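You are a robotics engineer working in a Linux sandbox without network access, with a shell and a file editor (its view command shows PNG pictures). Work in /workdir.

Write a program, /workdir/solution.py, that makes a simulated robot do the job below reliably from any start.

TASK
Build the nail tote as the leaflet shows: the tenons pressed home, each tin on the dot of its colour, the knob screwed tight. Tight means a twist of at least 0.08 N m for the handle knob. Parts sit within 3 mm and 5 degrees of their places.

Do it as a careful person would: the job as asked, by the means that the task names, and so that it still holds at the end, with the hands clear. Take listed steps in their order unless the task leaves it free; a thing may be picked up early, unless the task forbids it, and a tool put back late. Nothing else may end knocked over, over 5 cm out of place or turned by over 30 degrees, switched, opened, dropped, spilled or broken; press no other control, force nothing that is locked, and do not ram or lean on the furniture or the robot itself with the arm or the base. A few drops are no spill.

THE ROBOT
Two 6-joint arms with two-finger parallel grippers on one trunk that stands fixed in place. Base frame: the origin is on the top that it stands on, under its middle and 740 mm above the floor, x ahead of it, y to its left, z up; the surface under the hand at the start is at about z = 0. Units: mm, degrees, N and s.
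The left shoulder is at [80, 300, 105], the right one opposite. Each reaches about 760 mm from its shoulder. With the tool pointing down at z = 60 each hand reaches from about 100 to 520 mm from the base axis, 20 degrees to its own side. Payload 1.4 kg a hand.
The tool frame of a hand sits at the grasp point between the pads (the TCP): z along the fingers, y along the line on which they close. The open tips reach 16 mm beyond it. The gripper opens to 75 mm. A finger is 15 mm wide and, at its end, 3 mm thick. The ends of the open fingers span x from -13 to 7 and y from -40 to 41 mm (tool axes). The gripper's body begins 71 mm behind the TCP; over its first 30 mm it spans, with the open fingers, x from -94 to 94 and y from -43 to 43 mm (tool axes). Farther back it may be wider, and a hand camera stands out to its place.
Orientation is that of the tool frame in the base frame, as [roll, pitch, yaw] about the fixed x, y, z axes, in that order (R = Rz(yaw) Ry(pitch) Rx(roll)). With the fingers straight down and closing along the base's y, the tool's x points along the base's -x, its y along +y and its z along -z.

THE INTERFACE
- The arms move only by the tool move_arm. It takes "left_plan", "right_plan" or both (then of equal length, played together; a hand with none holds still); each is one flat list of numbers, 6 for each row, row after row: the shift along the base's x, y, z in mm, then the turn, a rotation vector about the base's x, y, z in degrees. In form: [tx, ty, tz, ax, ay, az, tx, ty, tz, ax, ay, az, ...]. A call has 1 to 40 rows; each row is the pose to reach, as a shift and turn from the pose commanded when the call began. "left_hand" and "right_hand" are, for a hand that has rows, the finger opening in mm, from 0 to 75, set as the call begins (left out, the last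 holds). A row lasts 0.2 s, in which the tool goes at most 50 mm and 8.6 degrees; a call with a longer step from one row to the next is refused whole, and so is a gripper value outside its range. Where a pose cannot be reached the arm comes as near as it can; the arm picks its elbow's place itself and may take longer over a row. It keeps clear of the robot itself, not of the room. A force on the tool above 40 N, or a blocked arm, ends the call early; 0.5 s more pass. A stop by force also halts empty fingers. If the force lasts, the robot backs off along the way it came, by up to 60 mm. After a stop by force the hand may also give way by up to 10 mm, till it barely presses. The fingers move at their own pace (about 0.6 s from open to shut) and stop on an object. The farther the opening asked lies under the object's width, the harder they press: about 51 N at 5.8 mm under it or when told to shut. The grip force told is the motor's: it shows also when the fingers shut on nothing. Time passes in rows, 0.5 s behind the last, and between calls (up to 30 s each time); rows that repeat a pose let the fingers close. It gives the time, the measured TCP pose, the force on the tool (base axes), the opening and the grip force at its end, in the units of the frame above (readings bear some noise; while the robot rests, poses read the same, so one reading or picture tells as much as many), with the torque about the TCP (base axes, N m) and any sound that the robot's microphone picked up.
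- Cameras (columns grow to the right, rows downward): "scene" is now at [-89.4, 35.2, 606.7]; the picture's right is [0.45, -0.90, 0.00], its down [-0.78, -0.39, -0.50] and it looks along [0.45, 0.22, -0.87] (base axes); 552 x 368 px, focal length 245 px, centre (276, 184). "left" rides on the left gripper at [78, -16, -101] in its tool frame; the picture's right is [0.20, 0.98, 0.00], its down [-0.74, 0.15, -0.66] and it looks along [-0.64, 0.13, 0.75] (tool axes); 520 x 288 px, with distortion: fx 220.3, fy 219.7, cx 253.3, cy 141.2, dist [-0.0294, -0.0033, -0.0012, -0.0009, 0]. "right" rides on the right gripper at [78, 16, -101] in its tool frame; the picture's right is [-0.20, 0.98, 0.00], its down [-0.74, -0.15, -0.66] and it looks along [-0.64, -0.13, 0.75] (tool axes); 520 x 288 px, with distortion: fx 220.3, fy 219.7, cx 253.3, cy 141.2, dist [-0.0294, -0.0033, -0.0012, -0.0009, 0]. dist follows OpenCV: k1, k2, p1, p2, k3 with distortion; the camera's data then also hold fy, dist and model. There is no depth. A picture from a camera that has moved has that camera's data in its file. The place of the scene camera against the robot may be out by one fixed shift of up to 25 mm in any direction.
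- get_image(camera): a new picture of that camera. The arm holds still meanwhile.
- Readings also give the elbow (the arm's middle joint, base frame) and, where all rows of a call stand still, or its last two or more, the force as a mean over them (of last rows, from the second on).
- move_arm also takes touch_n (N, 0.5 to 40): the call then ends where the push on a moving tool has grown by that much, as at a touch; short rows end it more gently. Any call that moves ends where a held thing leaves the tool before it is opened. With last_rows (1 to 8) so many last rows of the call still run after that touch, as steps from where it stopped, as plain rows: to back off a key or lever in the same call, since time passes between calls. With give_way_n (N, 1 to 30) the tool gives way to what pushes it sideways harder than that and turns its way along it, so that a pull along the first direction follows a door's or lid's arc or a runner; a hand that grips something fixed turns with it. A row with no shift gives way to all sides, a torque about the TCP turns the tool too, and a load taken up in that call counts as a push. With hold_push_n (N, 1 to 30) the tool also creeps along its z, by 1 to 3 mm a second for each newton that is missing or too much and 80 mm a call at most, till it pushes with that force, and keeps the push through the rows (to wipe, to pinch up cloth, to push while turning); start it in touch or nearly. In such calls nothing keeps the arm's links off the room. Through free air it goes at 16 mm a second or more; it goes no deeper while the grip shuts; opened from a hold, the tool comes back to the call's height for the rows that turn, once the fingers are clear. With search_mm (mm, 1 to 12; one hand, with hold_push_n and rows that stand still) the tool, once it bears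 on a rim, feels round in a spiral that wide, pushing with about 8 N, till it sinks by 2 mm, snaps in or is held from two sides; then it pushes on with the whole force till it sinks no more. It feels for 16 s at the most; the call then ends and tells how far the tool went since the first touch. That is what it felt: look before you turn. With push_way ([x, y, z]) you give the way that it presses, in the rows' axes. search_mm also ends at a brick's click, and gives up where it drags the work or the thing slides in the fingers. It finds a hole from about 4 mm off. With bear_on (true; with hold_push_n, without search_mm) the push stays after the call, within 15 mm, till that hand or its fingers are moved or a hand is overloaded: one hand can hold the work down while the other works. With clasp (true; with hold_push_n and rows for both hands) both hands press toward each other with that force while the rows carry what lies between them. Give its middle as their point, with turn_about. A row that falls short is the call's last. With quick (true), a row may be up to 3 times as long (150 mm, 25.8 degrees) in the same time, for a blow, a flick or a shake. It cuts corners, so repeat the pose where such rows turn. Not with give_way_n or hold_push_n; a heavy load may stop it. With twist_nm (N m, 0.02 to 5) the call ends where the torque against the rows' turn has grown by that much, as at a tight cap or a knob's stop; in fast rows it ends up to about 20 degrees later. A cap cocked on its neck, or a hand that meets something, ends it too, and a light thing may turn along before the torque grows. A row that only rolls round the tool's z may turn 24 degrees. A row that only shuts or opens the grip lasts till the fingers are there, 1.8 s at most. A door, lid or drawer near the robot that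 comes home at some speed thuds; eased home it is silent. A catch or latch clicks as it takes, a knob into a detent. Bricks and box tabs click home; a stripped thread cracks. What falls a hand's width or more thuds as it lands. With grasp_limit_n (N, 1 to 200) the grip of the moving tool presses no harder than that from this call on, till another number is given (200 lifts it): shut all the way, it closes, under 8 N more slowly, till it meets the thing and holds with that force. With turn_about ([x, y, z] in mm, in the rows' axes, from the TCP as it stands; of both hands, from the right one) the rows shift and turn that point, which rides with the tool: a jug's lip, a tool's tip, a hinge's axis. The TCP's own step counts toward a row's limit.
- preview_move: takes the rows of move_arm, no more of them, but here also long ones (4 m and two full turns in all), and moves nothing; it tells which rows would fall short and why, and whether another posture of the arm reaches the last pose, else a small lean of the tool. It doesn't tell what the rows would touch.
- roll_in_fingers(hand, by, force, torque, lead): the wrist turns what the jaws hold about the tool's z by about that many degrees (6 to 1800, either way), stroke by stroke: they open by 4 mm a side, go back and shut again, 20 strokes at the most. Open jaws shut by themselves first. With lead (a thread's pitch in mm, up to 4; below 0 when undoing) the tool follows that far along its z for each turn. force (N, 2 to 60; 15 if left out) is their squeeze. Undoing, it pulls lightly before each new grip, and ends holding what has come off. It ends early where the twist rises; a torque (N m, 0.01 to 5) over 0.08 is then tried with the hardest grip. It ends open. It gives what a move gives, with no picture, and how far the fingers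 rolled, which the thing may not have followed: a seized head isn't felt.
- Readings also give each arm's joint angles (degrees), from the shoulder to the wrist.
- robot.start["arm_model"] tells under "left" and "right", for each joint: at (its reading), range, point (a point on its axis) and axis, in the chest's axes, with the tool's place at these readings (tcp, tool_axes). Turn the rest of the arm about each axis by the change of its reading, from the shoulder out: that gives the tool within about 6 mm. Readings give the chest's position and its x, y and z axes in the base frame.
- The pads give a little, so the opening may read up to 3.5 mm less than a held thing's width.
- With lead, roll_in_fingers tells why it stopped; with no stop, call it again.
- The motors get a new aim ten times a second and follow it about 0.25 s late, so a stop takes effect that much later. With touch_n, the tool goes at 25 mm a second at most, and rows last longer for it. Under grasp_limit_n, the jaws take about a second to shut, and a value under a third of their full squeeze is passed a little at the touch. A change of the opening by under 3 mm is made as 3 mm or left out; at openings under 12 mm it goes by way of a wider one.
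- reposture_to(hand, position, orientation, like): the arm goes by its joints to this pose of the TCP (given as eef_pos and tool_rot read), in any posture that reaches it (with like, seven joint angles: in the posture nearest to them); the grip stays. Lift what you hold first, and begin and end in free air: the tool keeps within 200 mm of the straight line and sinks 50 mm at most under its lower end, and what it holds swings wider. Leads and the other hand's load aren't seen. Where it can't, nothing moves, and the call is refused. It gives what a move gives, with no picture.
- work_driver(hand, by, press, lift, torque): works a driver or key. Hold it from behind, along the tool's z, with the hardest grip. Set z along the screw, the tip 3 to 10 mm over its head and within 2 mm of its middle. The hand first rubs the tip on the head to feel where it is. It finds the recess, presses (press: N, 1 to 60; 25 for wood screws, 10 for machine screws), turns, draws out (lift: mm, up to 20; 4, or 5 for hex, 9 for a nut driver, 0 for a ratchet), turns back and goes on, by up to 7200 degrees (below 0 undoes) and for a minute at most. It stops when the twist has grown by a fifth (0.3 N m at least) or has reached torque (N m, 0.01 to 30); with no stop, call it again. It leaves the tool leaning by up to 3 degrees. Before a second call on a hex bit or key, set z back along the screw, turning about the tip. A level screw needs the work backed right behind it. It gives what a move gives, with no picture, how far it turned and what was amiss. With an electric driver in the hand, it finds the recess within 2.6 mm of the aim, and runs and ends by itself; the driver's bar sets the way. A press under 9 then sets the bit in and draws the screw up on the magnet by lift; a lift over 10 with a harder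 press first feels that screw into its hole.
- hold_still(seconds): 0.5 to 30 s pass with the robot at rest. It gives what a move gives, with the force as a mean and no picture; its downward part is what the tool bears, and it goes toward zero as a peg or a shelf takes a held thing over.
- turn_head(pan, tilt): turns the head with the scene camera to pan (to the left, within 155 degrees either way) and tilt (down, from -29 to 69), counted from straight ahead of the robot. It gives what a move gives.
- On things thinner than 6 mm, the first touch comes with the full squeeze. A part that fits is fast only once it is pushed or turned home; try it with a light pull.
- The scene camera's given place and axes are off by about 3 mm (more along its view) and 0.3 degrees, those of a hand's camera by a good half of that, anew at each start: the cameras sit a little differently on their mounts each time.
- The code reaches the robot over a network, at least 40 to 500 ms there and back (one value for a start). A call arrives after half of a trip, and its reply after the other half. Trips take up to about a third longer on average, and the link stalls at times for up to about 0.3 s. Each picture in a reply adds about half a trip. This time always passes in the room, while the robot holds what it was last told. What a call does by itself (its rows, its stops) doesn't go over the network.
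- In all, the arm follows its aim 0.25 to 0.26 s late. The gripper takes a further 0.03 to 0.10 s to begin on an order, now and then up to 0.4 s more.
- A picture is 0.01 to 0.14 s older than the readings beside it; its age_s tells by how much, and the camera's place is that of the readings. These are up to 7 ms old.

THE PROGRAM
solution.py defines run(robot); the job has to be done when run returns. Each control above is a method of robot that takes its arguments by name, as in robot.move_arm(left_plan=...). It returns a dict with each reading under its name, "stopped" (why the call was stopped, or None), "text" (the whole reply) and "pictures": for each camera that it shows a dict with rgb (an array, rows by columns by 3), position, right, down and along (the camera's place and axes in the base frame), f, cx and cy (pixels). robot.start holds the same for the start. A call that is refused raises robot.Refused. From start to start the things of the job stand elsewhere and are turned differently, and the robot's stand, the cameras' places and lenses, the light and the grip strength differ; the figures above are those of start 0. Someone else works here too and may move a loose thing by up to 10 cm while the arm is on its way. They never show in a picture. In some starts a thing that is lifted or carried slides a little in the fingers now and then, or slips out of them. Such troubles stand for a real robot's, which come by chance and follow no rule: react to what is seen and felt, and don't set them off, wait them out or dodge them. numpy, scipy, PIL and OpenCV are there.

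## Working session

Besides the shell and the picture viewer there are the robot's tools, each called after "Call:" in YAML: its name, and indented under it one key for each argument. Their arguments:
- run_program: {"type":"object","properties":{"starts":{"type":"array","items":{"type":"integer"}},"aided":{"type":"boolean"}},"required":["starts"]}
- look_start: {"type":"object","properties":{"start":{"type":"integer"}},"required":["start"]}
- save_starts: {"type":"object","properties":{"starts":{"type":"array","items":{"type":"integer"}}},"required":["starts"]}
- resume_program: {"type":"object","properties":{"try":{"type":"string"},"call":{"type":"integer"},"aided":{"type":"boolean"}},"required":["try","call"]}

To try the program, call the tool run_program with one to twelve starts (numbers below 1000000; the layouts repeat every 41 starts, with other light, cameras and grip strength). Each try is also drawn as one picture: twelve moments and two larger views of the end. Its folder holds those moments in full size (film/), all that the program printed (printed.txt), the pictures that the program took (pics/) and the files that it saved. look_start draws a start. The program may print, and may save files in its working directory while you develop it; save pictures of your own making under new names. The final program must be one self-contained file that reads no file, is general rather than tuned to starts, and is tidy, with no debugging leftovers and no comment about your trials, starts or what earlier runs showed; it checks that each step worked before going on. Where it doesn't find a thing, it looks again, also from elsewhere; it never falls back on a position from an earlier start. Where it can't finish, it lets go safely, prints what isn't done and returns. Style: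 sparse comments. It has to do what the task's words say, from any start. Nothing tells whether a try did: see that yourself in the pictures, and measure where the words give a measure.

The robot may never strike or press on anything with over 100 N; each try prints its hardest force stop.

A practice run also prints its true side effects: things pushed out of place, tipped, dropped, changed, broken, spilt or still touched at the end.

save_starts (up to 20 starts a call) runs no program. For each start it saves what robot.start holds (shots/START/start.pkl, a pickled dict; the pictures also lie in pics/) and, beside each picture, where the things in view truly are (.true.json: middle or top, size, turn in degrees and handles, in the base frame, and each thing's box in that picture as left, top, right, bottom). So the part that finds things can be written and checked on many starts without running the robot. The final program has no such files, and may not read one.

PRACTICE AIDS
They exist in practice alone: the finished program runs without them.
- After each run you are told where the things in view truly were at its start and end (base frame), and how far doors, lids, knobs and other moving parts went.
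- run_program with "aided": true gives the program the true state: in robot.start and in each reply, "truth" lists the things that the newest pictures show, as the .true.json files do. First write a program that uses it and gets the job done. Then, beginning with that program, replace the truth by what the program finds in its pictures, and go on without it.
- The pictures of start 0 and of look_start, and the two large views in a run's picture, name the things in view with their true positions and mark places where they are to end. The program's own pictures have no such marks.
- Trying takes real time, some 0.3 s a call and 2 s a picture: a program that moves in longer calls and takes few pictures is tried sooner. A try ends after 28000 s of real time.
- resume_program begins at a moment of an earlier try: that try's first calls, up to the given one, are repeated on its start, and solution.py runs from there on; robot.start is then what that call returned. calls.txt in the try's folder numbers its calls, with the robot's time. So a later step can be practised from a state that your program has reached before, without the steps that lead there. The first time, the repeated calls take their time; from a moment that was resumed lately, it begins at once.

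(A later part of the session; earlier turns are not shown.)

Call:
run_program:
  starts: [3,4,6,11,12,15,16,19,20,25]
  aided: true

```text
start 3: the program ran to its end; ended at 1650 s after 1008 calls; force stops 0; side effects: none; picture: runs/049_start3/film.png
truly, at the start (base frame, mm): tote floor middle [260.0, 70.0, 7.0], turned -90.0 degrees; long divider middle [385.0, 40.0, 24.0], turned -90.0 degrees; tote side middle [425.0, 40.0, 24.0], turned -90.0 degrees; tote side middle [465.0, 40.0, 24.0], turned -90.0 degrees; red nail tin middle [400.0, -234.0, 29.0], turned 117.0 degrees; yellow nail tin middle [264.0, -120.0, 29.0], turned 79.0 degrees; blue nail tin middle [329.0, -109.0, 29.0], turned -79.0 degrees; white nail tin middle [126.0, -45.0, 29.0], turned -54.0 degrees; black nail tin middle [329.0, -195.0, 29.0], turned 174.0 degrees; orange nail tin middle [171.0, -226.0, 29.0], turned -164.0 degrees; handle rod middle [409.0, 290.0, 22.0], turned 0.0 degrees; cross divider middle [260.0, 247.0, 30.0], turned -90.0 degrees; cross divider middle [260.0, 289.0, 30.0], turned -90.0 degrees; tote end middle [260.0, 331.0, 87.0], turned -90.0 degrees; tote end middle [260.0, 373.0, 87.0], turned -90.0 degrees; handle knob middle [134.0, 156.0, 11.0], turned -103.0 degrees
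truly, at the end (base frame, mm): tote floor middle [261.0, 62.0, 7.0], turned -89.0 degrees; long divider middle [261.0, 62.0, 34.0], turned -89.0 degrees; tote side middle [319.0, 63.0, 34.0], turned -89.0 degrees; tote side middle [203.0, 61.0, 34.0], turned -89.0 degrees; red nail tin middle [232.0, 126.0, 43.0], turned 163.0 degrees; yellow nail tin middle [232.0, 63.0, 43.0], turned 126.0 degrees; blue nail tin middle [232.0, -1.0, 43.0], turned -121.0 degrees; white nail tin middle [291.0, 124.0, 43.0], turned -7.0 degrees; black nail tin middle [290.0, 64.0, 43.0], turned -155.0 degrees; orange nail tin middle [291.0, 1.0, 43.0], turned 150.0 degrees; handle rod middle [261.0, 63.0, 144.0], turned 1.0 degrees; cross divider middle [261.0, 93.0, 28.0], turned -89.0 degrees; cross divider middle [262.0, 31.0, 28.0], turned -89.0 degrees; tote end middle [263.0, -34.0, 85.0], turned -89.0 degrees; tote end middle [260.0, 158.0, 85.0], turned -89.0 degrees; handle knob middle [264.0, -51.0, 144.0], turned -179.0 degrees
>> slid cross 1 [-4.  -0.1 10.1 -0.1 -2.2 -0. ] 0.26
  TROUBLE the cross 1 has slid in the fingers 30 [('fit_panel', 1938),
  TROUBLE the rod does not go through its hole 213 [('fit_rod', 2171),
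>> DONE 1636.2
>> verdict lon 0.0 sid 0.1 sid 0.1 red 2.2 yel 1.5 blu 1.0 whi 2.2 bla 1.5 ora 1.0 rod 1.0 cro 0.5 cro 0.5 end 0.4 end 0.5 kno 1.5

start 4: the program ran to its end; ended at 537 s after 386 calls; force stops 0; side effects: none; picture: runs/049_start4/film.png
truly, at the start (base frame, mm): tote floor middle [213.0, 55.0, 7.0], turned -17.0 degrees; long divider middle [435.0, 40.0, 24.0], turned -90.0 degrees; tote side middle [475.0, 40.0, 24.0], turned -90.0 degrees; tote side middle [515.0, 40.0, 24.0], turned -90.0 degrees; red nail tin middle [384.0, 156.0, 29.0], turned 2.0 degrees; yellow nail tin middle [404.0, -141.0, 29.0], turned -38.0 degrees; blue nail tin middle [537.0, -195.0, 29.0], turned -147.0 degrees; white nail tin middle [231.0, -214.0, 29.0], turned -125.0 degrees; black nail tin middle [441.0, -213.0, 29.0], turned -58.0 degrees; orange nail tin middle [306.0, -213.0, 29.0], turned -165.0 degrees; handle rod middle [459.0, 290.0, 22.0], turned 0.0 degrees; cross divider middle [310.0, 247.0, 30.0], turned -90.0 degrees; cross divider middle [310.0, 289.0, 30.0], turned -90.0 degrees; tote end middle [310.0, 331.0, 87.0], turned -90.0 degrees; tote end middle [310.0, 373.0, 87.0], turned -90.0 degrees; handle knob middle [233.0, -95.0, 11.0], turned 145.0 degrees
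truly, at the end (base frame, mm): tote floor middle [253.0, 74.0, 7.0], turned -94.0 degrees; long divider middle [253.0, 74.0, 34.0], turned -94.0 degrees; tote side middle [311.0, 71.0, 34.0], turned -94.0 degrees; tote side middle [196.0, 78.0, 34.0], turned -94.0 degrees; red nail tin middle [384.0, 156.0, 29.0], turned 2.0 degrees; yellow nail tin middle [404.0, -141.0, 29.0], turned -38.0 degrees; blue nail tin middle [537.0, -195.0, 29.0], turned -147.0 degrees; white nail tin middle [230.0, -216.0, 29.0], turned -123.0 degrees; black nail tin middle [441.0, -213.0, 29.0], turned -58.0 degrees; orange nail tin middle [306.0, -213.0, 29.0], turned -165.0 degrees; handle rod middle [459.0, 290.0, 22.0], turned 0.0 degrees; cross divider middle [255.0, 105.0, 28.0], turned -94.0 degrees; cross divider middle [251.0, 43.0, 28.0], turned -93.0 degrees; tote end middle [247.0, -22.0, 85.0], turned -94.0 degrees; tote end middle [259.0, 170.0, 85.0], turned -94.0 degrees; handle knob middle [233.0, -95.0, 11.0], turned 145.0 degrees
  TROUBLE the white is not where it was 98 [('set_tin', 1846), ('place
>> LOST white right t 467.7 [ 230.9 -206.    54.4   -0.4    0.3    0.3]
>> found white [564.  -93.5  18.5] tilt 89 t 518 [-334.  -122.5   10.5] 0
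  TROUBLE no hand can get at the white 104 [('set_tin', 1846), ('place
  TROUBLE no hand can get at the white 105 [('set_tin', 1846), ('place
  TROUBLE no hand can get at the white 106 [('set_tin', 1846), ('place
  TROUBLE no hand can get at the white 107 [('set_tin', 1846), ('place
  TROUBLE no hand can get at the white 108 [('set_tin', 1846), ('place
  TROUBLE no hand can get at the white 109 [('set_tin', 1846), ('place
  TROUBLE no hand can get at the white 110 [('set_tin', 1846), ('place
  TROUBLE no hand can get at the white 111 [('set_tin', 1846), ('place
  TROUBLE no hand can get at the white 112 [('set_tin', 1846), ('place
  TROUBLE no hand can get at the white 113 [('set_tin', 1846), ('place
  TROUBLE no hand can get at the white 114 [('set_tin', 1846), ('place
>> verdict lon 0.0 sid 0.4 sid 1.1 red 158.0 yel 282.0 blu 379.1 whi 355.4 bla 326.9 ora 225.1 rod 322.5 cro 0.2 cro 0.2 end 0.5 end 0.5 kno 144.5
CRASH Blocked('no hand can get at the white') [('set_tin', 1846), ('place_tin', 1859), ('pick', 1714), ('take', 1676)]

start 6: the program ran to its end; ended at 1552 s after 902 calls; force stops 0; side effects: none; picture: runs/049_start6/film.png
truly, at the start (base frame, mm): tote floor middle [324.0, 159.0, 7.0], turned -91.0 degrees; long divider middle [435.0, 140.0, 24.0], turned -90.0 degrees; tote side middle [475.0, 140.0, 24.0], turned -90.0 degrees; tote side middle [515.0, 140.0, 24.0], turned -90.0 degrees; red nail tin middle [250.0, -69.0, 29.0], turned -103.0 degrees; yellow nail tin middle [115.0, 12.0, 29.0], turned 138.0 degrees; blue nail tin middle [139.0, -145.0, 29.0], turned -64.0 degrees; white nail tin middle [37.0, 127.0, 29.0], turned -107.0 degrees; black nail tin middle [376.0, -67.0, 29.0], turned 180.0 degrees;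 orange nail tin middle [577.0, -92.0, 29.0], turned -95.0 degrees; handle rod middle [459.0, 390.0, 22.0], turned 0.0 degrees; cross divider middle [310.0, 347.0, 30.0], turned -90.0 degrees; cross divider middle [310.0, 389.0, 30.0], turned -90.0 degrees; tote end middle [310.0, 431.0, 87.0], turned -90.0 degrees; tote end middle [310.0, 473.0, 87.0], turned -90.0 degrees; handle knob middle [398.0, -127.0, 11.0], turned 86.0 degrees
truly, at the end (base frame, mm): tote floor middle [251.0, 77.0, 7.0], turned -93.0 degrees; long divider middle [251.0, 77.0, 34.0], turned -93.0 degrees; tote side middle [309.0, 74.0, 34.0], turned -93.0 degrees; tote side middle [193.0, 80.0, 34.0], turned 87.0 degrees; red nail tin middle [225.0, 142.0, 43.0], turned -88.0 degrees; yellow nail tin middle [223.0, 78.0, 43.0], turned 137.0 degrees; blue nail tin middle [219.0, 16.0, 43.0], turned -52.0 degrees; white nail tin middle [284.0, 139.0, 43.0], turned -37.0 degrees; black nail tin middle [280.0, 75.0, 43.0], turned -172.0 degrees; orange nail tin middle [277.0, 11.0, 43.0], turned -102.0 degrees; handle rod middle [251.0, 78.0, 144.0], turned 177.0 degrees; cross divider middle [252.0, 108.0, 28.0], turned -93.0 degrees; cross divider middle [249.0, 46.0, 28.0], turned -93.0 degrees; tote end middle [246.0, -19.0, 85.0], turned -93.0 degrees; tote end middle [256.0, 173.0, 85.0], turned -93.0 degrees; handle knob middle [245.0, -36.0, 144.0], turned -3.0 degrees
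  TROUBLE the black is not where it was 107 [('set_tin', 1846), ('plac
>> LOST black right t 600.4 [323.9  11.2  94.1  -0.4   2.2  39.6]
  TROUBLE the black is not where it was 117 [('recover', 2362), ('hunt
>> found black [386.7 -64.3  29. ] tilt 0 t 752 [-1.7  1.3 -0. ] 0
>> DONE 1538.1
>> verdict lon 0.0 sid 0.1 sid 0.1 red 1.1 yel 1.1 blu 0.2 whi 1.3 bla 0.5 ora 2.1 rod 1.0 cro 0.6 cro 0.4 end 0.2 end 0.1 kno 0.9

start 11: the program ran to its end; ended at 1410 s after 860 calls; force stops 0; side effects: none; picture: runs/049_start11/film.png
truly, at the start (base frame, mm): tote floor middle [231.0, 85.0, 7.0], turned 162.0 degrees; long divider middle [435.0, 40.0, 24.0], turned -90.0 degrees; tote side middle [475.0, 40.0, 24.0], turned -90.0 degrees; tote side middle [515.0, 40.0, 24.0], turned -90.0 degrees; red nail tin middle [165.0, -297.0, 29.0], turned -9.0 degrees; yellow nail tin middle [285.0, -174.0, 29.0], turned 75.0 degrees; blue nail tin middle [508.0, -272.0, 29.0], turned -4.0 degrees; white nail tin middle [133.0, -94.0, 29.0], turned 163.0 degrees; black nail tin middle [323.0, -322.0, 29.0], turned -169.0 degrees; orange nail tin middle [454.0, -184.0, 29.0], turned -98.0 degrees; handle rod middle [459.0, 290.0, 22.0], turned 0.0 degrees; cross divider middle [310.0, 247.0, 30.0], turned -90.0 degrees; cross divider middle [310.0, 289.0, 30.0], turned -90.0 degrees; tote end middle [310.0, 331.0, 87.0], turned -90.0 degrees; tote end middle [310.0, 373.0, 87.0], turned -90.0 degrees; handle knob middle [207.0, -66.0, 11.0], turned -53.0 degrees
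truly, at the end (base frame, mm): tote floor middle [264.0, 76.0, 7.0], turned -88.0 degrees; long divider middle [264.0, 76.0, 34.0], turned -88.0 degrees; tote side middle [322.0, 78.0, 34.0], turned -88.0 degrees; tote side middle [206.0, 74.0, 34.0], turned -88.0 degrees; red nail tin middle [232.0, 138.0, 43.0], turned 117.0 degrees; yellow nail tin middle [235.0, 75.0, 43.0], turned 121.0 degrees; blue nail tin middle [237.0, 12.0, 43.0], turned 27.0 degrees; white nail tin middle [291.0, 138.0, 43.0], turned 179.0 degrees; black nail tin middle [293.0, 77.0, 43.0], turned -125.0 degrees; orange nail tin middle [294.0, 14.0, 43.0], turned 33.0 degrees; handle rod middle [264.0, 77.0, 143.0], turned -178.0 degrees; cross divider middle [263.0, 107.0, 28.0], turned -88.0 degrees; cross divider middle [264.0, 45.0, 28.0], turned -88.0 degrees; tote end middle [266.0, -20.0, 85.0], turned -88.0 degrees; tote end middle [261.0, 172.0, 85.0], turned -88.0 degrees; handle knob middle [268.0, -37.0, 143.0], turned 2.0 degrees
>> slid end 2 [-3.2  0.5  0.8  0.2 -0.5  0.3] 0.45
  TROUBLE the right arm would meet the robot 122 [('set_tin', 1846), (
  TROUBLE the right arm would meet the robot 124 [('set_tin', 1846), (
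>> DONE 1396.6
>> verdict lon 0.0 sid 0.7 sid 0.7 red 1.6 yel 0.3 blu 1.0 whi 1.3 bla 0.4 ora 0.4 rod 1.5 cro 0.3 cro 0.7 end 0.1 end 0.8 kno 2.1

start 12: the program ran to its end; ended at 1586 s after 978 calls; force stops 0; side effects: none; picture: runs/049_start12/film.png
truly, at the start (base frame, mm): tote floor middle [265.0, 190.0, 7.0], turned -95.0 degrees; long divider middle [385.0, 140.0, 24.0], turned -90.0 degrees; tote side middle [425.0, 140.0, 24.0], turned -90.0 degrees; tote side middle [465.0, 140.0, 24.0], turned -90.0 degrees; red nail tin middle [115.0, 105.0, 29.0], turned -55.0 degrees; yellow nail tin middle [144.0, -6.0, 29.0], turned -180.0 degrees; blue nail tin middle [138.0, -185.0, 29.0], turned -21.0 degrees; white nail tin middle [300.0, 11.0, 29.0], turned 128.0 degrees; black nail tin middle [398.0, -80.0, 29.0], turned -52.0 degrees; orange nail tin middle [210.0, -34.0, 29.0], turned 148.0 degrees; handle rod middle [409.0, 390.0, 22.0], turned 0.0 degrees; cross divider middle [260.0, 347.0, 30.0], turned -90.0 degrees; cross divider middle [260.0, 389.0, 30.0], turned -90.0 degrees; tote end middle [260.0, 431.0, 87.0], turned -90.0 degrees; tote end middle [260.0, 473.0, 87.0], turned -90.0 degrees; handle knob middle [221.0, -144.0, 11.0], turned 59.0 degrees
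truly, at the end (base frame, mm): tote floor middle [265.0, 65.0, 7.0], turned -89.0 degrees; long divider middle [265.0, 65.0, 34.0], turned -88.0 degrees; tote side middle [323.0, 67.0, 34.0], turned -89.0 degrees; tote side middle [207.0, 64.0, 34.0], turned -89.0 degrees; red nail tin middle [234.0, 127.0, 43.0], turned -78.0 degrees; yellow nail tin middle [237.0, 65.0, 43.0], turned -168.0 degrees; blue nail tin middle [239.0, 1.0, 43.0], turned 56.0 degrees; white nail tin middle [294.0, 128.0, 43.0], turned -49.0 degrees; black nail tin middle [294.0, 67.0, 43.0], turned -34.0 degrees; orange nail tin middle [296.0, 3.0, 43.0], turned 48.0 degrees; handle rod middle [265.0, 66.0, 144.0], turned -178.0 degrees; cross divider middle [264.0, 96.0, 28.0], turned -88.0 degrees; cross divider middle [266.0, 34.0, 28.0], turned -89.0 degrees; tote end middle [267.0, -31.0, 85.0], turned -89.0 degrees; tote end middle [263.0, 161.0, 85.0], turned -89.0 degrees; handle knob middle [268.0, -48.0, 144.0], turned 2.0 degrees
>> slid end 2 [ 8.9 -0.  19.2 -0.3  1.2 -0.1] 0.44
  TROUBLE the end 2 has slid in the fingers 72 [('fit_panel', 1938), (
>> DONE 1572.3
>> verdict lon 0.0 sid 0.7 sid 0.3 red 0.6 yel 1.2 blu 1.8 whi 1.5 bla 1.3 ora 0.6 rod 1.0 cro 0.3 cro 0.3 end 0.2 end 0.2 kno 1.1

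start 15: the program ran to its end; ended at 1060 s after 720 calls; force stops 0; side effects: none; picture: runs/049_start15/film.png
truly, at the start (base frame, mm): tote floor middle [250.0, 284.0, 7.0], turned 0.0 degrees; long divider middle [435.0, 240.0, 24.0], turned -90.0 degrees; tote side middle [475.0, 240.0, 24.0], turned -90.0 degrees; tote side middle [515.0, 240.0, 24.0], turned -90.0 degrees; red nail tin middle [316.0, 128.0, 29.0], turned -157.0 degrees; yellow nail tin middle [452.0, 45.0, 29.0], turned 73.0 degrees; blue nail tin middle [378.0, -95.0, 29.0], turned -174.0 degrees; white nail tin middle [74.0, 66.0, 29.0], turned 57.0 degrees; black nail tin middle [237.0, 120.0, 29.0], turned 49.0 degrees; orange nail tin middle [292.0, 31.0, 29.0], turned -64.0 degrees; handle rod middle [459.0, 490.0, 22.0], turned 0.0 degrees; cross divider middle [310.0, 447.0, 30.0], turned -90.0 degrees; cross divider middle [310.0, 489.0, 30.0], turned -90.0 degrees; tote end middle [310.0, 531.0, 87.0], turned -90.0 degrees; tote end middle [310.0, 573.0, 87.0], turned -90.0 degrees; handle knob middle [11.0, 190.0, 11.0], turned -61.0 degrees
truly, at the end (base frame, mm): tote floor middle [249.0, 79.0, 7.0], turned -92.0 degrees; long divider middle [249.0, 79.0, 34.0], turned -92.0 degrees; tote side middle [306.0, 77.0, 34.0], turned 88.0 degrees; tote side middle [191.0, 81.0, 34.0], turned -92.0 degrees; red nail tin middle [223.0, 144.0, 43.0], turned 110.0 degrees; yellow nail tin middle [220.0, 81.0, 43.0], turned 89.0 degrees; blue nail tin middle [218.0, 18.0, 43.0], turned -163.0 degrees; white nail tin middle [281.0, 141.0, 43.0], turned -23.0 degrees; black nail tin middle [277.0, 79.0, 43.0], turned 22.0 degrees; orange nail tin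 middle [275.0, 15.0, 43.0], turned 69.0 degrees; handle rod middle [249.0, 79.0, 143.0], turned -2.0 degrees; cross divider middle [250.0, 110.0, 28.0], turned -92.0 degrees; cross divider middle [247.0, 48.0, 28.0], turned -93.0 degrees; tote end middle [245.0, -17.0, 85.0], turned -92.0 degrees; tote end middle [253.0, 175.0, 85.0], turned -92.0 degrees; handle knob middle [11.0, 190.0, 11.0], turned -61.0 degrees
  TROUBLE the left arm would meet the robot 191 [('fit_knob', 2199), (
  TROUBLE no hand can get at the knob 192 [('fit_knob', 2199), ('start
  TROUBLE no hand can get at the knob 193 [('fit_knob', 2199), ('start
  TROUBLE no hand can get at the knob 194 [('fit_knob', 2199), ('start
  TROUBLE no hand can get at the knob 195 [('fit_knob', 2199), ('start
  TROUBLE no hand can get at the knob 196 [('fit_knob', 2199), ('start
  TROUBLE no hand can get at the knob 197 [('fit_knob', 2199), ('start
  TROUBLE no hand can get at the knob 198 [('fit_knob', 2199), ('start
  TROUBLE no hand can get at the knob 199 [('fit_knob', 2199), ('start
  TROUBLE no hand can get at the knob 200 [('fit_knob', 2199), ('start
  TROUBLE no hand can get at the knob 201 [('fit_knob', 2199), ('start
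  TROUBLE no hand can get at the knob 202 [('fit_knob', 2199), ('start
>> verdict lon 0.0 sid 1.0 sid 0.4 red 1.4 yel 0.8 blu 0.7 whi 0.9 bla 1.6 ora 0.5 rod 1.0 cro 0.3 cro 0.7 end 0.1 end 0.2 kno 350.3
CRASH Blocked('no hand can get at the knob') [('fit_knob', 2199), ('start_knob', 2207), ('pick', 1714), ('take', 1676)]

start 16: the program ran to its end; ended at 593 s after 372 calls; force stops 0; side effects: none; picture: runs/049_start16/film.png
truly, at the start (base frame, mm): tote floor middle [307.0, 186.0, 7.0], turned -98.0 degrees; long divider middle [435.0, 140.0, 24.0], turned -90.0 degrees; tote side middle [475.0, 140.0, 24.0], turned -90.0 degrees; tote side middle [515.0, 140.0, 24.0], turned -90.0 degrees; red nail tin middle [487.0, -111.0, 29.0], turned -176.0 degrees; yellow nail tin middle [116.0, 120.0, 29.0], turned -34.0 degrees; blue nail tin middle [152.0, 44.0, 29.0], turned 162.0 degrees; white nail tin middle [366.0, 6.0, 29.0], turned 166.0 degrees; black nail tin middle [305.0, -61.0, 29.0], turned -91.0 degrees; orange nail tin middle [188.0, -79.0, 29.0], turned -27.0 degrees; handle rod middle [459.0, 390.0, 22.0], turned 0.0 degrees; cross divider middle [310.0, 347.0, 30.0], turned -90.0 degrees; cross divider middle [310.0, 389.0, 30.0], turned -90.0 degrees; tote end middle [310.0, 431.0, 87.0], turned -90.0 degrees; tote end middle [310.0, 473.0, 87.0], turned -90.0 degrees; handle knob middle [140.0, -162.0, 11.0], turned 52.0 degrees
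truly, at the end (base frame, mm): tote floor middle [242.0, 112.0, 7.0], turned -93.0 degrees; long divider middle [242.0, 111.0, 34.0], turned -94.0 degrees; tote side middle [299.0, 108.0, 34.0], turned -94.0 degrees; tote side middle [463.0, 28.0, 18.0], turned -110.0 degrees; red nail tin middle [487.0, -111.0, 29.0], turned -176.0 degrees; yellow nail tin middle [116.0, 120.0, 29.0], turned -34.0 degrees; blue nail tin middle [270.0, -171.0, 29.0], turned 113.0 degrees; white nail tin middle [366.0, 6.0, 29.0], turned 166.0 degrees; black nail tin middle [305.0, -61.0, 29.0], turned -91.0 degrees; orange nail tin middle [188.0, -79.0, 29.0], turned -27.0 degrees; handle rod middle [459.0, 390.0, 22.0], turned 0.0 degrees; cross divider middle [243.0, 142.0, 28.0], turned -93.0 degrees; cross divider middle [240.0, 81.0, 28.0], turned -94.0 degrees; tote end middle [236.0, 16.0, 85.0], turned -93.0 degrees; tote end middle [247.0, 207.0, 85.0], turned -93.0 degrees; handle knob middle [140.0, -162.0, 11.0], turned 52.0 degrees
  TROUBLE the side 2 is not where it was 92 [('fit_panel', 1938), ('in
>> LOST side 2 left t 525.9 [427.4  -1.2 156.3 -20.1   0.6  51.5]
>> found side 2 [453.1  21.2  17.5] tilt 92 t 568 [9.9 6.8 0.5] 92
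  TROUBLE no hand can bring the side 2 to its place 98 [('fit_panel', 
  TROUBLE no hand can bring the side 2 to its place 99 [('fit_panel', 
  TROUBLE no hand can bring the side 2 to its place 100 [('fit_panel',
  TROUBLE no hand can bring the side 2 to its place 101 [('fit_panel',
  TROUBLE no hand can bring the side 2 to its place 102 [('fit_panel',
  TROUBLE no hand can bring the side 2 to its place 103 [('fit_panel',
  TROUBLE no hand can bring the side 2 to its place 104 [('fit_panel',
  TROUBLE no hand can bring the side 2 to its place 105 [('fit_panel',
  TROUBLE no hand can bring the side 2 to its place 106 [('fit_panel',
  TROUBLE no hand can bring the side 2 to its place 107 [('fit_panel',
  TROUBLE no hand can bring the side 2 to its place 108 [('fit_panel',
>> verdict lon 1.0 sid 1.2 sid 182.7 red 394.6 yel 98.3 blu 230.8 whi 190.7 bla 175.3 ora 150.4 rod 373.1 cro 1.2 cro 0.3 end 0.6 end 1.0 kno 229.1
CRASH Blocked('no hand can bring the side 2 to its place') [('run', 2557), ('attempt', 2382), ('fit_panel', 1938), ('insert_panel', 1957)]

start 19: the program ran to its end; ended at 1472 s after 1037 calls; force stops 0; side effects: none; picture: runs/049_start19/film.png
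truly, at the start (base frame, mm): tote floor middle [264.0, 139.0, 7.0], turned -96.0 degrees; long divider middle [385.0, 140.0, 24.0], turned -90.0 degrees; tote side middle [425.0, 140.0, 24.0], turned -90.0 degrees; tote side middle [465.0, 140.0, 24.0], turned -90.0 degrees; red nail tin middle [443.0, -23.0, 29.0], turned -68.0 degrees; yellow nail tin middle [12.0, -95.0, 29.0], turned -74.0 degrees; blue nail tin middle [214.0, -76.0, 29.0], turned -52.0 degrees; white nail tin middle [411.0, -98.0, 29.0], turned 149.0 degrees; black nail tin middle [544.0, -87.0, 29.0], turned 78.0 degrees; orange nail tin middle [169.0, -146.0, 29.0], turned -6.0 degrees; handle rod middle [409.0, 390.0, 22.0], turned 0.0 degrees; cross divider middle [260.0, 347.0, 30.0], turned -90.0 degrees; cross divider middle [260.0, 389.0, 30.0], turned -90.0 degrees; tote end middle [260.0, 431.0, 87.0], turned -90.0 degrees; tote end middle [260.0, 473.0, 87.0], turned -90.0 degrees; handle knob middle [118.0, 99.0, 11.0], turned 9.0 degrees
truly, at the end (base frame, mm): tote floor middle [259.0, 72.0, 7.0], turned -97.0 degrees; long divider middle [259.0, 73.0, 34.0], turned -96.0 degrees; tote side middle [317.0, 66.0, 34.0], turned -97.0 degrees; tote side middle [201.0, 79.0, 34.0], turned -97.0 degrees; red nail tin middle [237.0, 137.0, 43.0], turned -42.0 degrees; yellow nail tin middle [230.0, 76.0, 43.0], turned -87.0 degrees; blue nail tin middle [224.0, 14.0, 43.0], turned -106.0 degrees; white nail tin middle [294.0, 133.0, 43.0], turned -120.0 degrees; black nail tin middle [288.0, 70.0, 43.0], turned 38.0 degrees; orange nail tin middle [282.0, 6.0, 43.0], turned -59.0 degrees; handle rod middle [259.0, 73.0, 144.0], turned 174.0 degrees; cross divider middle [263.0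, 103.0, 28.0], turned -97.0 degrees; cross divider middle [256.0, 42.0, 28.0], turned -96.0 degrees; tote end middle [248.0, -23.0, 85.0], turned -97.0 degrees; tote end middle [270.0, 168.0, 85.0], turned -97.0 degrees; handle knob middle [247.0, -40.0, 144.0], turned -6.0 degrees
>> DONE 1459.1
>> verdict lon 1.0 sid 1.2 sid 0.4 red 1.0 yel 0.5 blu 1.5 whi 2.9 bla 1.6 ora 1.9 rod 1.0 cro 0.3 cro 1.1 end 0.8 end 1.0 kno 2.3

start 20: the program ran to its end; ended at 1459 s after 906 calls; force stops 0; side effects: none; picture: runs/049_start20/film.png
truly, at the start (base frame, mm): tote floor middle [262.0, 134.0, 7.0], turned -94.0 degrees; long divider middle [385.0, 90.0, 24.0], turned -90.0 degrees; tote side middle [425.0, 90.0, 24.0], turned -90.0 degrees; tote side middle [465.0, 90.0, 24.0], turned -90.0 degrees; red nail tin middle [194.0, -40.0, 29.0], turned -111.0 degrees; yellow nail tin middle [591.0, -152.0, 29.0], turned 14.0 degrees; blue nail tin middle [317.0, -49.0, 29.0], turned 176.0 degrees; white nail tin middle [413.0, -151.0, 29.0], turned 137.0 degrees; black nail tin middle [55.0, 111.0, 29.0], turned 6.0 degrees; orange nail tin middle [4.0, -119.0, 29.0], turned 71.0 degrees; handle rod middle [409.0, 340.0, 22.0], turned 0.0 degrees; cross divider middle [260.0, 297.0, 30.0], turned -90.0 degrees; cross divider middle [260.0, 339.0, 30.0], turned -90.0 degrees; tote end middle [260.0, 381.0, 87.0], turned -90.0 degrees; tote end middle [260.0, 423.0, 87.0], turned -90.0 degrees; handle knob middle [215.0, -217.0, 11.0], turned -105.0 degrees
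truly, at the end (base frame, mm): tote floor middle [257.0, 84.0, 7.0], turned -92.0 degrees; long divider middle [257.0, 85.0, 34.0], turned -92.0 degrees; tote side middle [315.0, 82.0, 34.0], turned -92.0 degrees; tote side middle [200.0, 87.0, 34.0], turned -92.0 degrees; red nail tin middle [232.0, 149.0, 43.0], turned -89.0 degrees; yellow nail tin middle [228.0, 85.0, 43.0], turned 50.0 degrees; blue nail tin middle [226.0, 22.0, 43.0], turned -153.0 degrees; white nail tin middle [289.0, 144.0, 43.0], turned -135.0 degrees; black nail tin middle [286.0, 83.0, 43.0], turned 6.0 degrees; orange nail tin middle [284.0, 21.0, 43.0], turned 129.0 degrees; handle rod middle [257.0, 85.0, 143.0], turned 178.0 degrees; cross divider middle [258.0, 115.0, 28.0], turned -92.0 degrees; cross divider middle [256.0, 53.0, 28.0], turned -92.0 degrees; tote end middle [254.0, -12.0, 85.0], turned -92.0 degrees; tote end middle [261.0, 180.0, 85.0], turned -92.0 degrees; handle knob middle [254.0, -29.0, 143.0], turned 178.0 degrees
  TROUBLE the red is not where it was 124 [('set_tin', 1846), ('place_
>> LOST red None t 640.3 [ 261.2 -140.5    0.    -0.     0.    44.9]
>> found red [ 309.9 -211.7   29. ] tilt 0 t 689 [6.1 5.7 0. ] 0
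  TROUBLE the red is not where it was 132 [('set_tin', 1846), ('place_
>> LOST red right t 703.2 [ 311.1 -215.1   56.1   -0.6   -0.2   15.1]
>> found red [ 307.2 -213.8   29. ] tilt 0 t 745 [6.8 5.8 0. ] 0
>> DONE 1446.7
>> verdict lon 1.0 sid 0.1 sid 1.5 red 2.5 yel 0.1 blu 0.5 whi 1.8 bla 0.0 ora 0.4 rod 1.4 cro 0.0 cro 0.0 end 0.1 end 0.8 kno 1.5

start 25: the program ran to its end; ended at 999 s after 661 calls; force stops 0; side effects: none; picture: runs/049_start25/film.png
truly, at the start (base frame, mm): tote floor middle [310.0, 270.0, 7.0], turned -90.0 degrees; long divider middle [435.0, 240.0, 24.0], turned -90.0 degrees; tote side middle [475.0, 240.0, 24.0], turned -90.0 degrees; tote side middle [515.0, 240.0, 24.0], turned -90.0 degrees; red nail tin middle [466.0, 75.0, 29.0], turned -117.0 degrees; yellow nail tin middle [160.0, 348.0, 29.0], turned -38.0 degrees; blue nail tin middle [272.0, 68.0, 29.0], turned -162.0 degrees; white nail tin middle [359.0, 75.0, 29.0], turned -41.0 degrees; black nail tin middle [351.0, -89.0, 29.0], turned 75.0 degrees; orange nail tin middle [142.0, 153.0, 29.0], turned -140.0 degrees; handle rod middle [459.0, 490.0, 22.0], turned 0.0 degrees; cross divider middle [310.0, 447.0, 30.0], turned -90.0 degrees; cross divider middle [310.0, 489.0, 30.0], turned -90.0 degrees; tote end middle [310.0, 531.0, 87.0], turned -90.0 degrees; tote end middle [310.0, 573.0, 87.0], turned -90.0 degrees; handle knob middle [38.0, 172.0, 11.0], turned 54.0 degrees
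truly, at the end (base frame, mm): tote floor middle [273.0, 77.0, 7.0], turned -91.0 degrees; long divider middle [273.0, 78.0, 34.0], turned -91.0 degrees; tote side middle [331.0, 76.0, 34.0], turned 89.0 degrees; tote side middle [215.0, 79.0, 34.0], turned -91.0 degrees; red nail tin middle [246.0, 141.0, 43.0], turned -103.0 degrees; yellow nail tin middle [245.0, 78.0, 43.0], turned -111.0 degrees; blue nail tin middle [245.0, 15.0, 43.0], turned 143.0 degrees; white nail tin middle [304.0, 139.0, 43.0], turned 45.0 degrees; black nail tin middle [302.0, 77.0, 43.0], turned 87.0 degrees; orange nail tin middle [302.0, 14.0, 43.0], turned 120.0 degrees; handle rod middle [273.0, 78.0, 143.0], turned -1.0 degrees; cross divider middle [274.0, 108.0, 28.0], turned -91.0 degrees; cross divider middle [273.0, 46.0, 28.0], turned -91.0 degrees; tote end middle [271.0, -19.0, 85.0], turned -91.0 degrees; tote end middle [275.0, 173.0, 85.0], turned -91.0 degrees; handle knob middle [38.0, 172.0, 11.0], turned 54.0 degrees
  TROUBLE the left arm cannot stand there 179 [('fit_knob', 2199), ('s
  TROUBLE the left arm cannot stand there 180 [('fit_knob', 2199), ('s
  TROUBLE the left arm cannot stand there 181 [('fit_knob', 2199), ('s
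  TROUBLE no hand can get at the knob 182 [('fit_knob', 2199), ('start
  TROUBLE no hand can get at the knob 183 [('fit_knob', 2199), ('start
  TROUBLE no hand can get at the knob 184 [('fit_knob', 2199), ('start
  TROUBLE no hand can get at the knob 185 [('fit_knob', 2199), ('start
  TROUBLE no hand can get at the knob 186 [('fit_knob', 2199), ('start
  TROUBLE no hand can get at the knob 187 [('fit_knob', 2199), ('start
  TROUBLE no hand can get at the knob 188 [('fit_knob', 2199), ('start
  TROUBLE no hand can get at the knob 189 [('fit_knob', 2199), ('start
  TROUBLE no hand can get at the knob 190 [('fit_knob', 2199), ('start
>> verdict lon 1.0 sid 0.3 sid 0.7 red 1.1 yel 1.1 blu 2.4 whi 0.7 bla 0.6 ora 1.4 rod 1.4 cro 0.3 cro 0.7 end 0.2 end 0.0 kno 339.6
CRASH Blocked('no hand can get at the knob') [('fit_knob', 2199), ('start_knob', 2207), ('pick', 1714), ('take', 1676)]
```

```bash
cd /workdir/dev; grep -n -B12 -A22 "LOST white" ../runs/049_start4/log.txt | cut -c1-210; cat src/g_find.py | sed -n '/^class Search/,$p'
```

```text
149-  grip left 21.0 21.0 0.1
150-  see 95 l floor 0.60 long 0.76 side1 0.63 side2 0.79 cross1 0.55 cross2 0.65 end1 0.73 end2 0.57
151-  see 96 r floor 0.51 long 0.75 side1 0.56 side2 0.68 cross1 0.59 cross2 0.68 end1 0.50 end2 0.69 rod 0.57
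152-  lift 0.00607023237796081
153-== CK white tin call 341 pic 96 t 454.0
154-  tin right 11.9 37.0
155-  see 97 r floor 0.61 side1 0.57 end1 0.69 white 0.45
156-  see 98 r floor 0.66 side1 0.56 end1 0.69 white 0.39
157-  pick white right [  7.1  -0.1 -22.5] [0.5 0.7 0.9] [0.5 0.7 0.9] 11.9
158-  grip right 0 39.5 49.2
159-  !! t=466 stopped in row 6 (right hand): the held thing left the tool; the commanded pose is now the measured one ['stopped in row 6 (right hand): the held thing left the tool; the commanded pose is now th
160-  TROUBLE the white is not where it was 98 [('set_tin', 1846), ('place_tin', 1859), ('pick', 1715), ('line', 1101)]
161:>> LOST white right t 467.7 [ 230.9 -206.    54.4   -0.4    0.3    0.3]
162-  see 99 s floor 0.60 long 0.77 side1 0.67 side2 0.78 cross1 0.62 cross2 0.61 end1 0.63 end2 0.59 rod 0.33
163-  see 100 s floor 0.62 long 0.80 side1 0.66 side2 0.79 cross1 0.58 cross2 0.61 end1 0.55 end2 0.57 rod 0.29
164-  see 101 r rod 0.37 blue 0.59
165-  see 102 r white 0.42
166-  hunt white right 1.0 0.42 86.9 [561.3 -70.3  19.9  61.4  79.  -77.2]
167-  see 103 l black 0.58 yellow 0.57 blue 0.49
168-  see 104 l white 0.37
169-  hunt white left 0.9 0.37 0.9 [562.6 -69.7  19.7  62.5  78.5 -78.3]
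170->> found white [564.  -93.5  18.5] tilt 89 t 518 [-334.  -122.5   10.5] 0
171-  tin right -11.9 20.0
172-  TROUBLE no hand can get at the white 104 [('set_tin', 1846), ('place_tin', 1859), ('pick', 1714), ('take', 1676)]
173-  see 105 s floor 0.61 long 0.78 side1 0.65 side2 0.78 cross1 0.61 cross2 0.59 end1 0.62 end2 0.57 rod 0.27
174-  tin right -11.9 20.0
175-  TROUBLE no hand can get at the white 105 [('set_tin', 1846), ('place_tin', 1859), ('pick', 1714), ('take', 1676)]
176-  see 106 s floor 0.61 long 0.77 side1 0.66 side2 0.77 cross1 0.61 cross2 0.59 end1 0.61 end2 0.57 rod 0.28
177-  tin right -12.0 20.0
178-  TROUBLE no hand can get at the white 106 [('set_tin', 1846), ('place_tin', 1859), ('pick', 1714), ('take', 1676)]
179-  see 107 s floor 0.61 long 0.77 side1 0.66 side2 0.77 cross1 0.61 cross2 0.59 end1 0.62 end2 0.57 rod 0.27
180-  tin right -12.0 20.0
181-  TROUBLE no hand can get at the white 107 [('set_tin', 1846), ('place_tin', 1859), ('pick', 1714), ('take', 1676)]
182-  see 108 s floor 0.61 long 0.77 side1 0.66 side2 0.77 cross1 0.62 cross2 0.59 end1 0.62 end2 0.58 rod 0.28
183-  tin right -12.0 20.0
class Search:
    """Tries many poses of one thing against some pictures, by its edges and its paint."""

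    def __init__(self, world, name):
        self.world, self.name, self.kind, self.views = world, name, world.kind[name], []
        self.shape = shape = SHAPES[self.kind]
        self.random, self.normals = np.random.default_rng(int(world.P.trace() * 1000)), np.r_[shape.n1, shape.n2]
        self.label = (self.kind == "tin") & (abs(shape.skin[:, 2] - 22.25) < 12.25) & (norm(shape.skin[:, :2]) > 19)
        self.usual = [np.sum(weights) / 100 for weights in self.weights(300 * unit(self.random.normal(size=(100, 3))))]

    def add(self, view):
        """Keeps a picture, its camera's pose, and how like the thing's paint and its label each pixel is."""
        colours = shade((view.rgb + np.float32(8)) / Survey(self.world, view).bare)

        def like(paint):
            tints = shade(np.array([np.multiply(paint, light) + gloss for light in LIGHTS for gloss in (0, 0.13)]))
            return np.exp(-np.square(colours[:, :, None] - tints).sum(-1).min(-1) / 0.05)

        paints = np.dstack([like(PAINT.get(self.name) or PAINT.get(self.kind, BEECH)), like(LABEL)])
        paints = (paints / (paints + like((1, 1, 1))[..., None] + 0.1) - 0.3) * view.free[..., None]
        self.views.append((view, inv(self.world.eye(view)), paints.astype(np.float32)))

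    def weights(self, eyes):
        """How much each edge point and each point of the skin shows to these eyes."""
        facing = (eyes @ self.normals.T - (self.shape.skin * self.normals).sum(1)) / norm(eyes)[:, None]
        front1, front2 = np.split(facing > 0, 2, 1)
        return (front1 != front2) + 0.4 * (front1 & front2 & (self.shape.kind > 0)), facing * (facing > 0.15)

    def score(self, poses, blur, count):
        shape, total = self.shape, 0
        for view, back, paints in self.views:
            T = back @ poses

            def pixels(P):
                return view.pixel(np.einsum("nab,nb->na", T[k, :3, :3], P) + T[k, :3, 3])

            for weights, usual, edges in zip(self.weights(inv(T)[:, :3, 3]), self.usual, (True, False)):
                share = min(count / usual / (1 if edges else 4), 1)
                k, i = np.nonzero((weights > 0) & (np.arange(weights.shape[1]) * 0.618034 % 1 < share))
                if edges:
                    uv = pixels(shape.points[i])
                    along = pixels(shape.points[i] + shape.way[i]) - uv
                    value = view.edginess(uv, unit(along)[:, ::-1] * [-1, 1], blur) * (1 + blur / 2) - 0.1
                    value *= np.minimum(norm(along) * T[k, 2, 3].clip(30, 900) / view.focal[0], 1.3)
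                else:
                    value = view.sample(paints, pixels(shape.skin[i]))[np.arange(len(i)), self.label[i] * 1]
                total += np.bincount(k, weights[k, i] * value, len(T)) / share / usual
        return total / len(self.views)

    def best(self, poses, jitter, cost, sizes):
        """Improves the most promising of these poses by ever smaller random steps."""
        for size in sizes:
            chunks = np.array_split(poses, len(poses) // 1000 + 1)
            scores = np.concatenate([self.score(chunk, 1.0 + round(2 * size), 120 - 70 * size) for chunk in chunks])
            scores -= cost(poses)
            best, kept = (poses[scores.argmax()], scores.max()), []
            corners = poses[:, :3] @ np.c_[self.shape.corners[[0, -1]], [1, 1]].T
            for _ in range(int(6 + 50 * size)):
                kept.append(scores.argmax())
                scores[abs(corners - corners[kept[-1]]).max((1, 2)) < 16 * size] = -9
            poses = np.r_[poses[kept], jitter(np.repeat(poses[kept], 3000 // len(kept), 0), size)]
        return best

    def turns(self, sigma, n):
        a, b, c = self.random.normal(size=(3, n)) * np.array(sigma)[:, None]
        return Rz(c) @ Ry(b) @ Rx(a)

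    def at_rest(self, near, seeds):
        """The best pose for a thing that has fallen near a place; seeds are poses that are likely as well."""
        random, middle, rests = self.random, self.shape.corners.mean(0), np.array(RESTS[self.kind])

        def jitter(poses, size):
            n = len(poses)
            tilts = (random.random(n) < 0.4)[:, None, None]
            R = np.where(tilts, self.turns([12 * size] * 3, n), self.turns([0, 0, 12 * size], n)) @ poses[:, :3, :3]
            way = random.normal(size=(n, 3)) * 8 * size
            poses = pose(R, poses[:, :3, 3] + way + (poses[:, :3, :3] - R) @ middle)
            poses[:, 2, 3] -= np.minimum((poses[:, 2, :3] @ self.shape.bulk.T).min(1) + poses[:, 2, 3], 0)
            return poses

        def cost(poses):
            slopes = [np.arcsin(np.minimum(abs(T[:, 2] @ self.shape.frame[:, 2]), 1)) for T in (poses, rests)]
            return 0.12 * np.tanh(4 * abs(slopes[0][:, None] - slopes[1]).min(1))

        n = 40000
        poses = pose(Rz(random.uniform(0, 360, n))) @ rests[random.integers(len(rests), size=n)]
        poses[:, :2, 3] = near[:2] + random.normal(size=(n, 2)) * random.choice([50, 110], (n, 1)) - poses[:, :2, :3] @ middle
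        poses[:, 2, 3] += random.choice([0, 0, 0, FLOOR_TOP, 24, FLOOR_TOP + 40], n)
        poses = np.r_[poses, seeds, jitter(np.repeat(seeds, 300, 0), 0.7)]
        return self.best(poses, jitter, cost, (1, 0.8, 0.6, 0.4, 0.3, 0.2, 0.15, 0.1))

    def in_hand(self):
        """The best pose for a thing that may have slid and turned between the pads."""
        tool, T = self.world.where(self.world.parent[self.name]), self.world.where(self.name)

        def jitter(poses, size):
            slide = self.random.normal(size=(len(poses), 3)) * [3, 0, 3] * size
            return tool @ pose(self.turns([0, 5 * size, 0], len(poses)), slide) @ inv(tool) @ poses

        def cost(poses):
            return 0.03 * np.tanh(norm(poses - T).sum(1) / 10)

        return self.best(np.r_[[T], jitter(np.repeat([T], 4000, 0), 3)], jitter, cost, (0.7, 0.4, 0.2, 0.1))
```

```bash
cd /workdir/dev; cat mont.py | head -20; cat q28.py; R=../runs/049_start4; python3 mont.py /tmp/a.png 2 0.7 $R/o100_s.jpg $R/o098_r.jpg $R/o102_r.jpg $R/o104_l.jpg; sed -n '/^class Survey/,/^class Search/p' src/g_find.py
```

```text
import sys
from PIL import Image, ImageDraw
# usage: mont.py out cols scale [rot] files...
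out,cols,scale=sys.argv[1],int(sys.argv[2]),float(sys.argv[3]); fs=sys.argv[4:]
rot=fs[0]=='rot'
if rot: fs=fs[1:]
ims=[]
for f in fs:
    im=Image.open(f).convert('RGB')
    if rot and 'scene' not in f: im=im.rotate(180)
    im=im.resize((int(im.width*scale),int(im.height*scale)),Image.LANCZOS)
    ImageDraw.Draw(im).text((3,3),f.split('/')[-1],fill=(255,0,255)); ims.append(im)
w=max(i.width for i in ims); h=max(i.height for i in ims)
M=Image.new('RGB',(w*cols,h*((len(ims)+cols-1)//cols)))
for i,im in enumerate(ims): M.paste(im,(w*(i%cols),h*(i//cols)))
M.save(out)
from lib import *
import sys
ims=[]
for a in sys.argv[1:]:
    run,k,n=a.split(':'); n=n.replace('_',' '); w,v,names,_=replay(run,int(k)); ims.append(overlay(w,v,[n],1,False))
save(ims,3)
class Survey:
    """A picture spread out on level planes over the table, as if seen from straight above."""

    STEP = 2.5
    GRID = np.stack(np.meshgrid(np.arange(-120, 720, STEP), np.arange(-480, 520, STEP), indexing="ij"), -1)

    def __init__(self, world, view):
        self.world, self.view, self.eye = world, view, world.eye(view)
        self.bare = 1.0
        colours, seen = self.level(0)
        seen &= (abs(self.GRID - [250, -30]) < [330, 330]).all(-1)
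        if view.camera not in world.tone:
            world.tone[view.camera] = np.median(colours[seen], 0)
        tone = world.tone[view.camera]
        seen &= norm(shade(colours / tone)) < 0.22
        self.bare = np.median(colours[seen], 0) if seen.sum() > 50 else tone

    def level(self, height):
        P = apply(inv(self.eye), np.dstack([self.GRID, np.full(self.GRID.shape[:2], height)]))
        uv = self.view.pixel(P)
        seen = (self.view.sample(self.view.free, uv) > 0) & (P[..., 2] > 30) & (norm(P) < 4 * (self.eye[2, 3] - height))
        return (self.view.sample(self.view.rgb, uv).astype(np.float32) + 8) / self.bare, seen

    @staticmethod
    def likeness(colours, name):
        """From 0 to 1: how like a paint each colour is, with or without gloss on it."""
        paints = [shade(PAINT[name] + gloss * np.array(PAINT["white"])) for gloss in (0, 0.07, 0.15, 0.24)]
        return np.exp(-np.min([np.square(shade(colours) - paint).sum(-1) for paint in paints], 0) / 0.07)

    def stencil(self, size, yaw, *patches):
        """A square of the plane with these outlines, turned by yaw, filled with their values."""
        n = int(size / 2 / self.STEP)
        image = np.zeros((2 * n + 1, 2 * n + 1, np.size(patches[0][1])), np.float32)
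        for loop, value in patches:
            corners = (loop @ Rz(yaw)[:2, :2].T / self.STEP + n)[:, ::-1]
            cv2.fillPoly(image, [np.round(corners * 16).astype(np.int32)], np.atleast_1d(value).tolist(), shift=4)
        return image

    def best(self, scores, yaws, height):
        k, *cell = np.unravel_index(np.argmax(scores), np.shape(scores))
        return pose(Rz(yaws[k]), [*self.GRID[tuple(cell)], height]), scores[k][tuple(cell)]

    def floor(self):
        """The best place for the floor's pattern of dots and slots, and how well it matches."""
        colours, seen = self.level(FLOOR_TOP)
        image = (shade(colours) * seen[..., None]).astype(np.float32)
        image = (image - cv2.GaussianBlur(image, (0, 0), 6)) * seen[..., None]
        marks = [(circle(11, *at), shade(PAINT[name])) for name, at in DOTS.items()]
        marks += [(slot, shade(PAINT["slot"])) for slot in SLOTS]
        yaws, scores = np.arange(-180, 180, 5), []
        for yaw in yaws:
            inside = self.stencil(260, yaw, (rectangle(225, 120), 1))
            pattern = cv2.GaussianBlur(self.stencil(260, yaw, *marks), (0, 0), 1.2)
            pattern = (pattern - cv2.GaussianBlur(pattern, (0, 0), 6)) * inside
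            match = sum(cv2.filter2D(image[..., k], -1, pattern[..., k]) for k in range(3))
            energy = cv2.filter2D(np.square(image).sum(-1), -1, inside)
            scores.append(match / np.sqrt((np.maximum(energy, 0) + 5) * np.square(pattern).sum()))
        return self.best(scores, yaws, FLOOR_TOP)

    def racks(self):
        """The best place for the two green sides in their rack, and how well it matches."""
        colours, seen = self.level(44)
        green = (self.likeness(colours, "side") * seen).astype(np.float32)
        yaws, scores = np.arange(-20, 21, 4), []
        for yaw in yaws:
            pattern = self.stencil(340, yaw, (rectangle(110, 270, 46), -1), (rectangle(76, 230, 46), 1))
            scores.append(cv2.filter2D(green, -1, pattern) / (pattern > 0).sum())
        return self.best(scores, yaws, 0)

    def hidden(self, name):
        top = apply(self.world.where(name), [[0, 0, SHAPES[self.world.kind[name]].box[1, 2]]])
        return any(solid.hides(apply(inv(T), self.eye[:3, 3]), apply(inv(T), top))[0] for _, solid, T in self.world.solids())

    def shows(self, name):
        """Whether the top of a tin or of the knob has its colour where it is thought to be."""
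        radius, height = (9, 16) if name == "knob" else (15, TIN_HEIGHT)
        top = np.c_[np.r_[circle(radius, n=12), circle(radius / 2, n=6)], np.full(18, height)]
        uv = self.view.pixel(apply(inv(self.eye) @ self.world.where(name), top))
        uv = uv[self.view.sample(self.view.free, uv) > 0]
        return len(uv) < 4 or self.likeness((self.view.sample(self.view.rgb, uv) + 8.0) / self.bare, name).mean() > 0.25

    def round_thing(self, name):
        """The best place for a tin's lid or the knob: a disc of its colour, in the open, with an edge all round."""
        radius, height = (14, 12) if name == "knob" else (TIN_RADIUS, TIN_HEIGHT)
        colours, seen = self.level(height)
        disc = self.stencil(60, 0, (circle(radius - 5), 1))
        score = cv2.filter2D((self.likeness(colours, name) * seen).astype(np.float32), -1, disc / disc.sum())
        rim = []
        for way in circle(1, n=16):
            inner, outer = (np.roll(shade(colours), tuple(-np.round(way * r / self.STEP).astype(int)), (0, 1))
                            for r in (radius - 5, radius + 4))
            rim.append(np.minimum(norm(inner - outer) / 0.25, 1))
        score *= np.mean(rim, 0) ** 2
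        solids = [(solid, inv(T)) for other, solid, T in self.world.solids() if other != name]
        while score.max() > 0.1:
            T, match = self.best([score], [0], 0)
            top = T[None, :3, 3] + [0, 0, height]
            if not any(solid.hides(apply(back, self.eye[:3, 3]), apply(back, top))[0]
                       or solid.distance(apply(back, top * [1, 1, 0.5]))[0] < radius - 8 for solid, back in solids):
                return T, match
            score[norm(self.GRID - T[:2, 3]) < 10] = 0
        return np.eye(4), 0.0


class Search:
```

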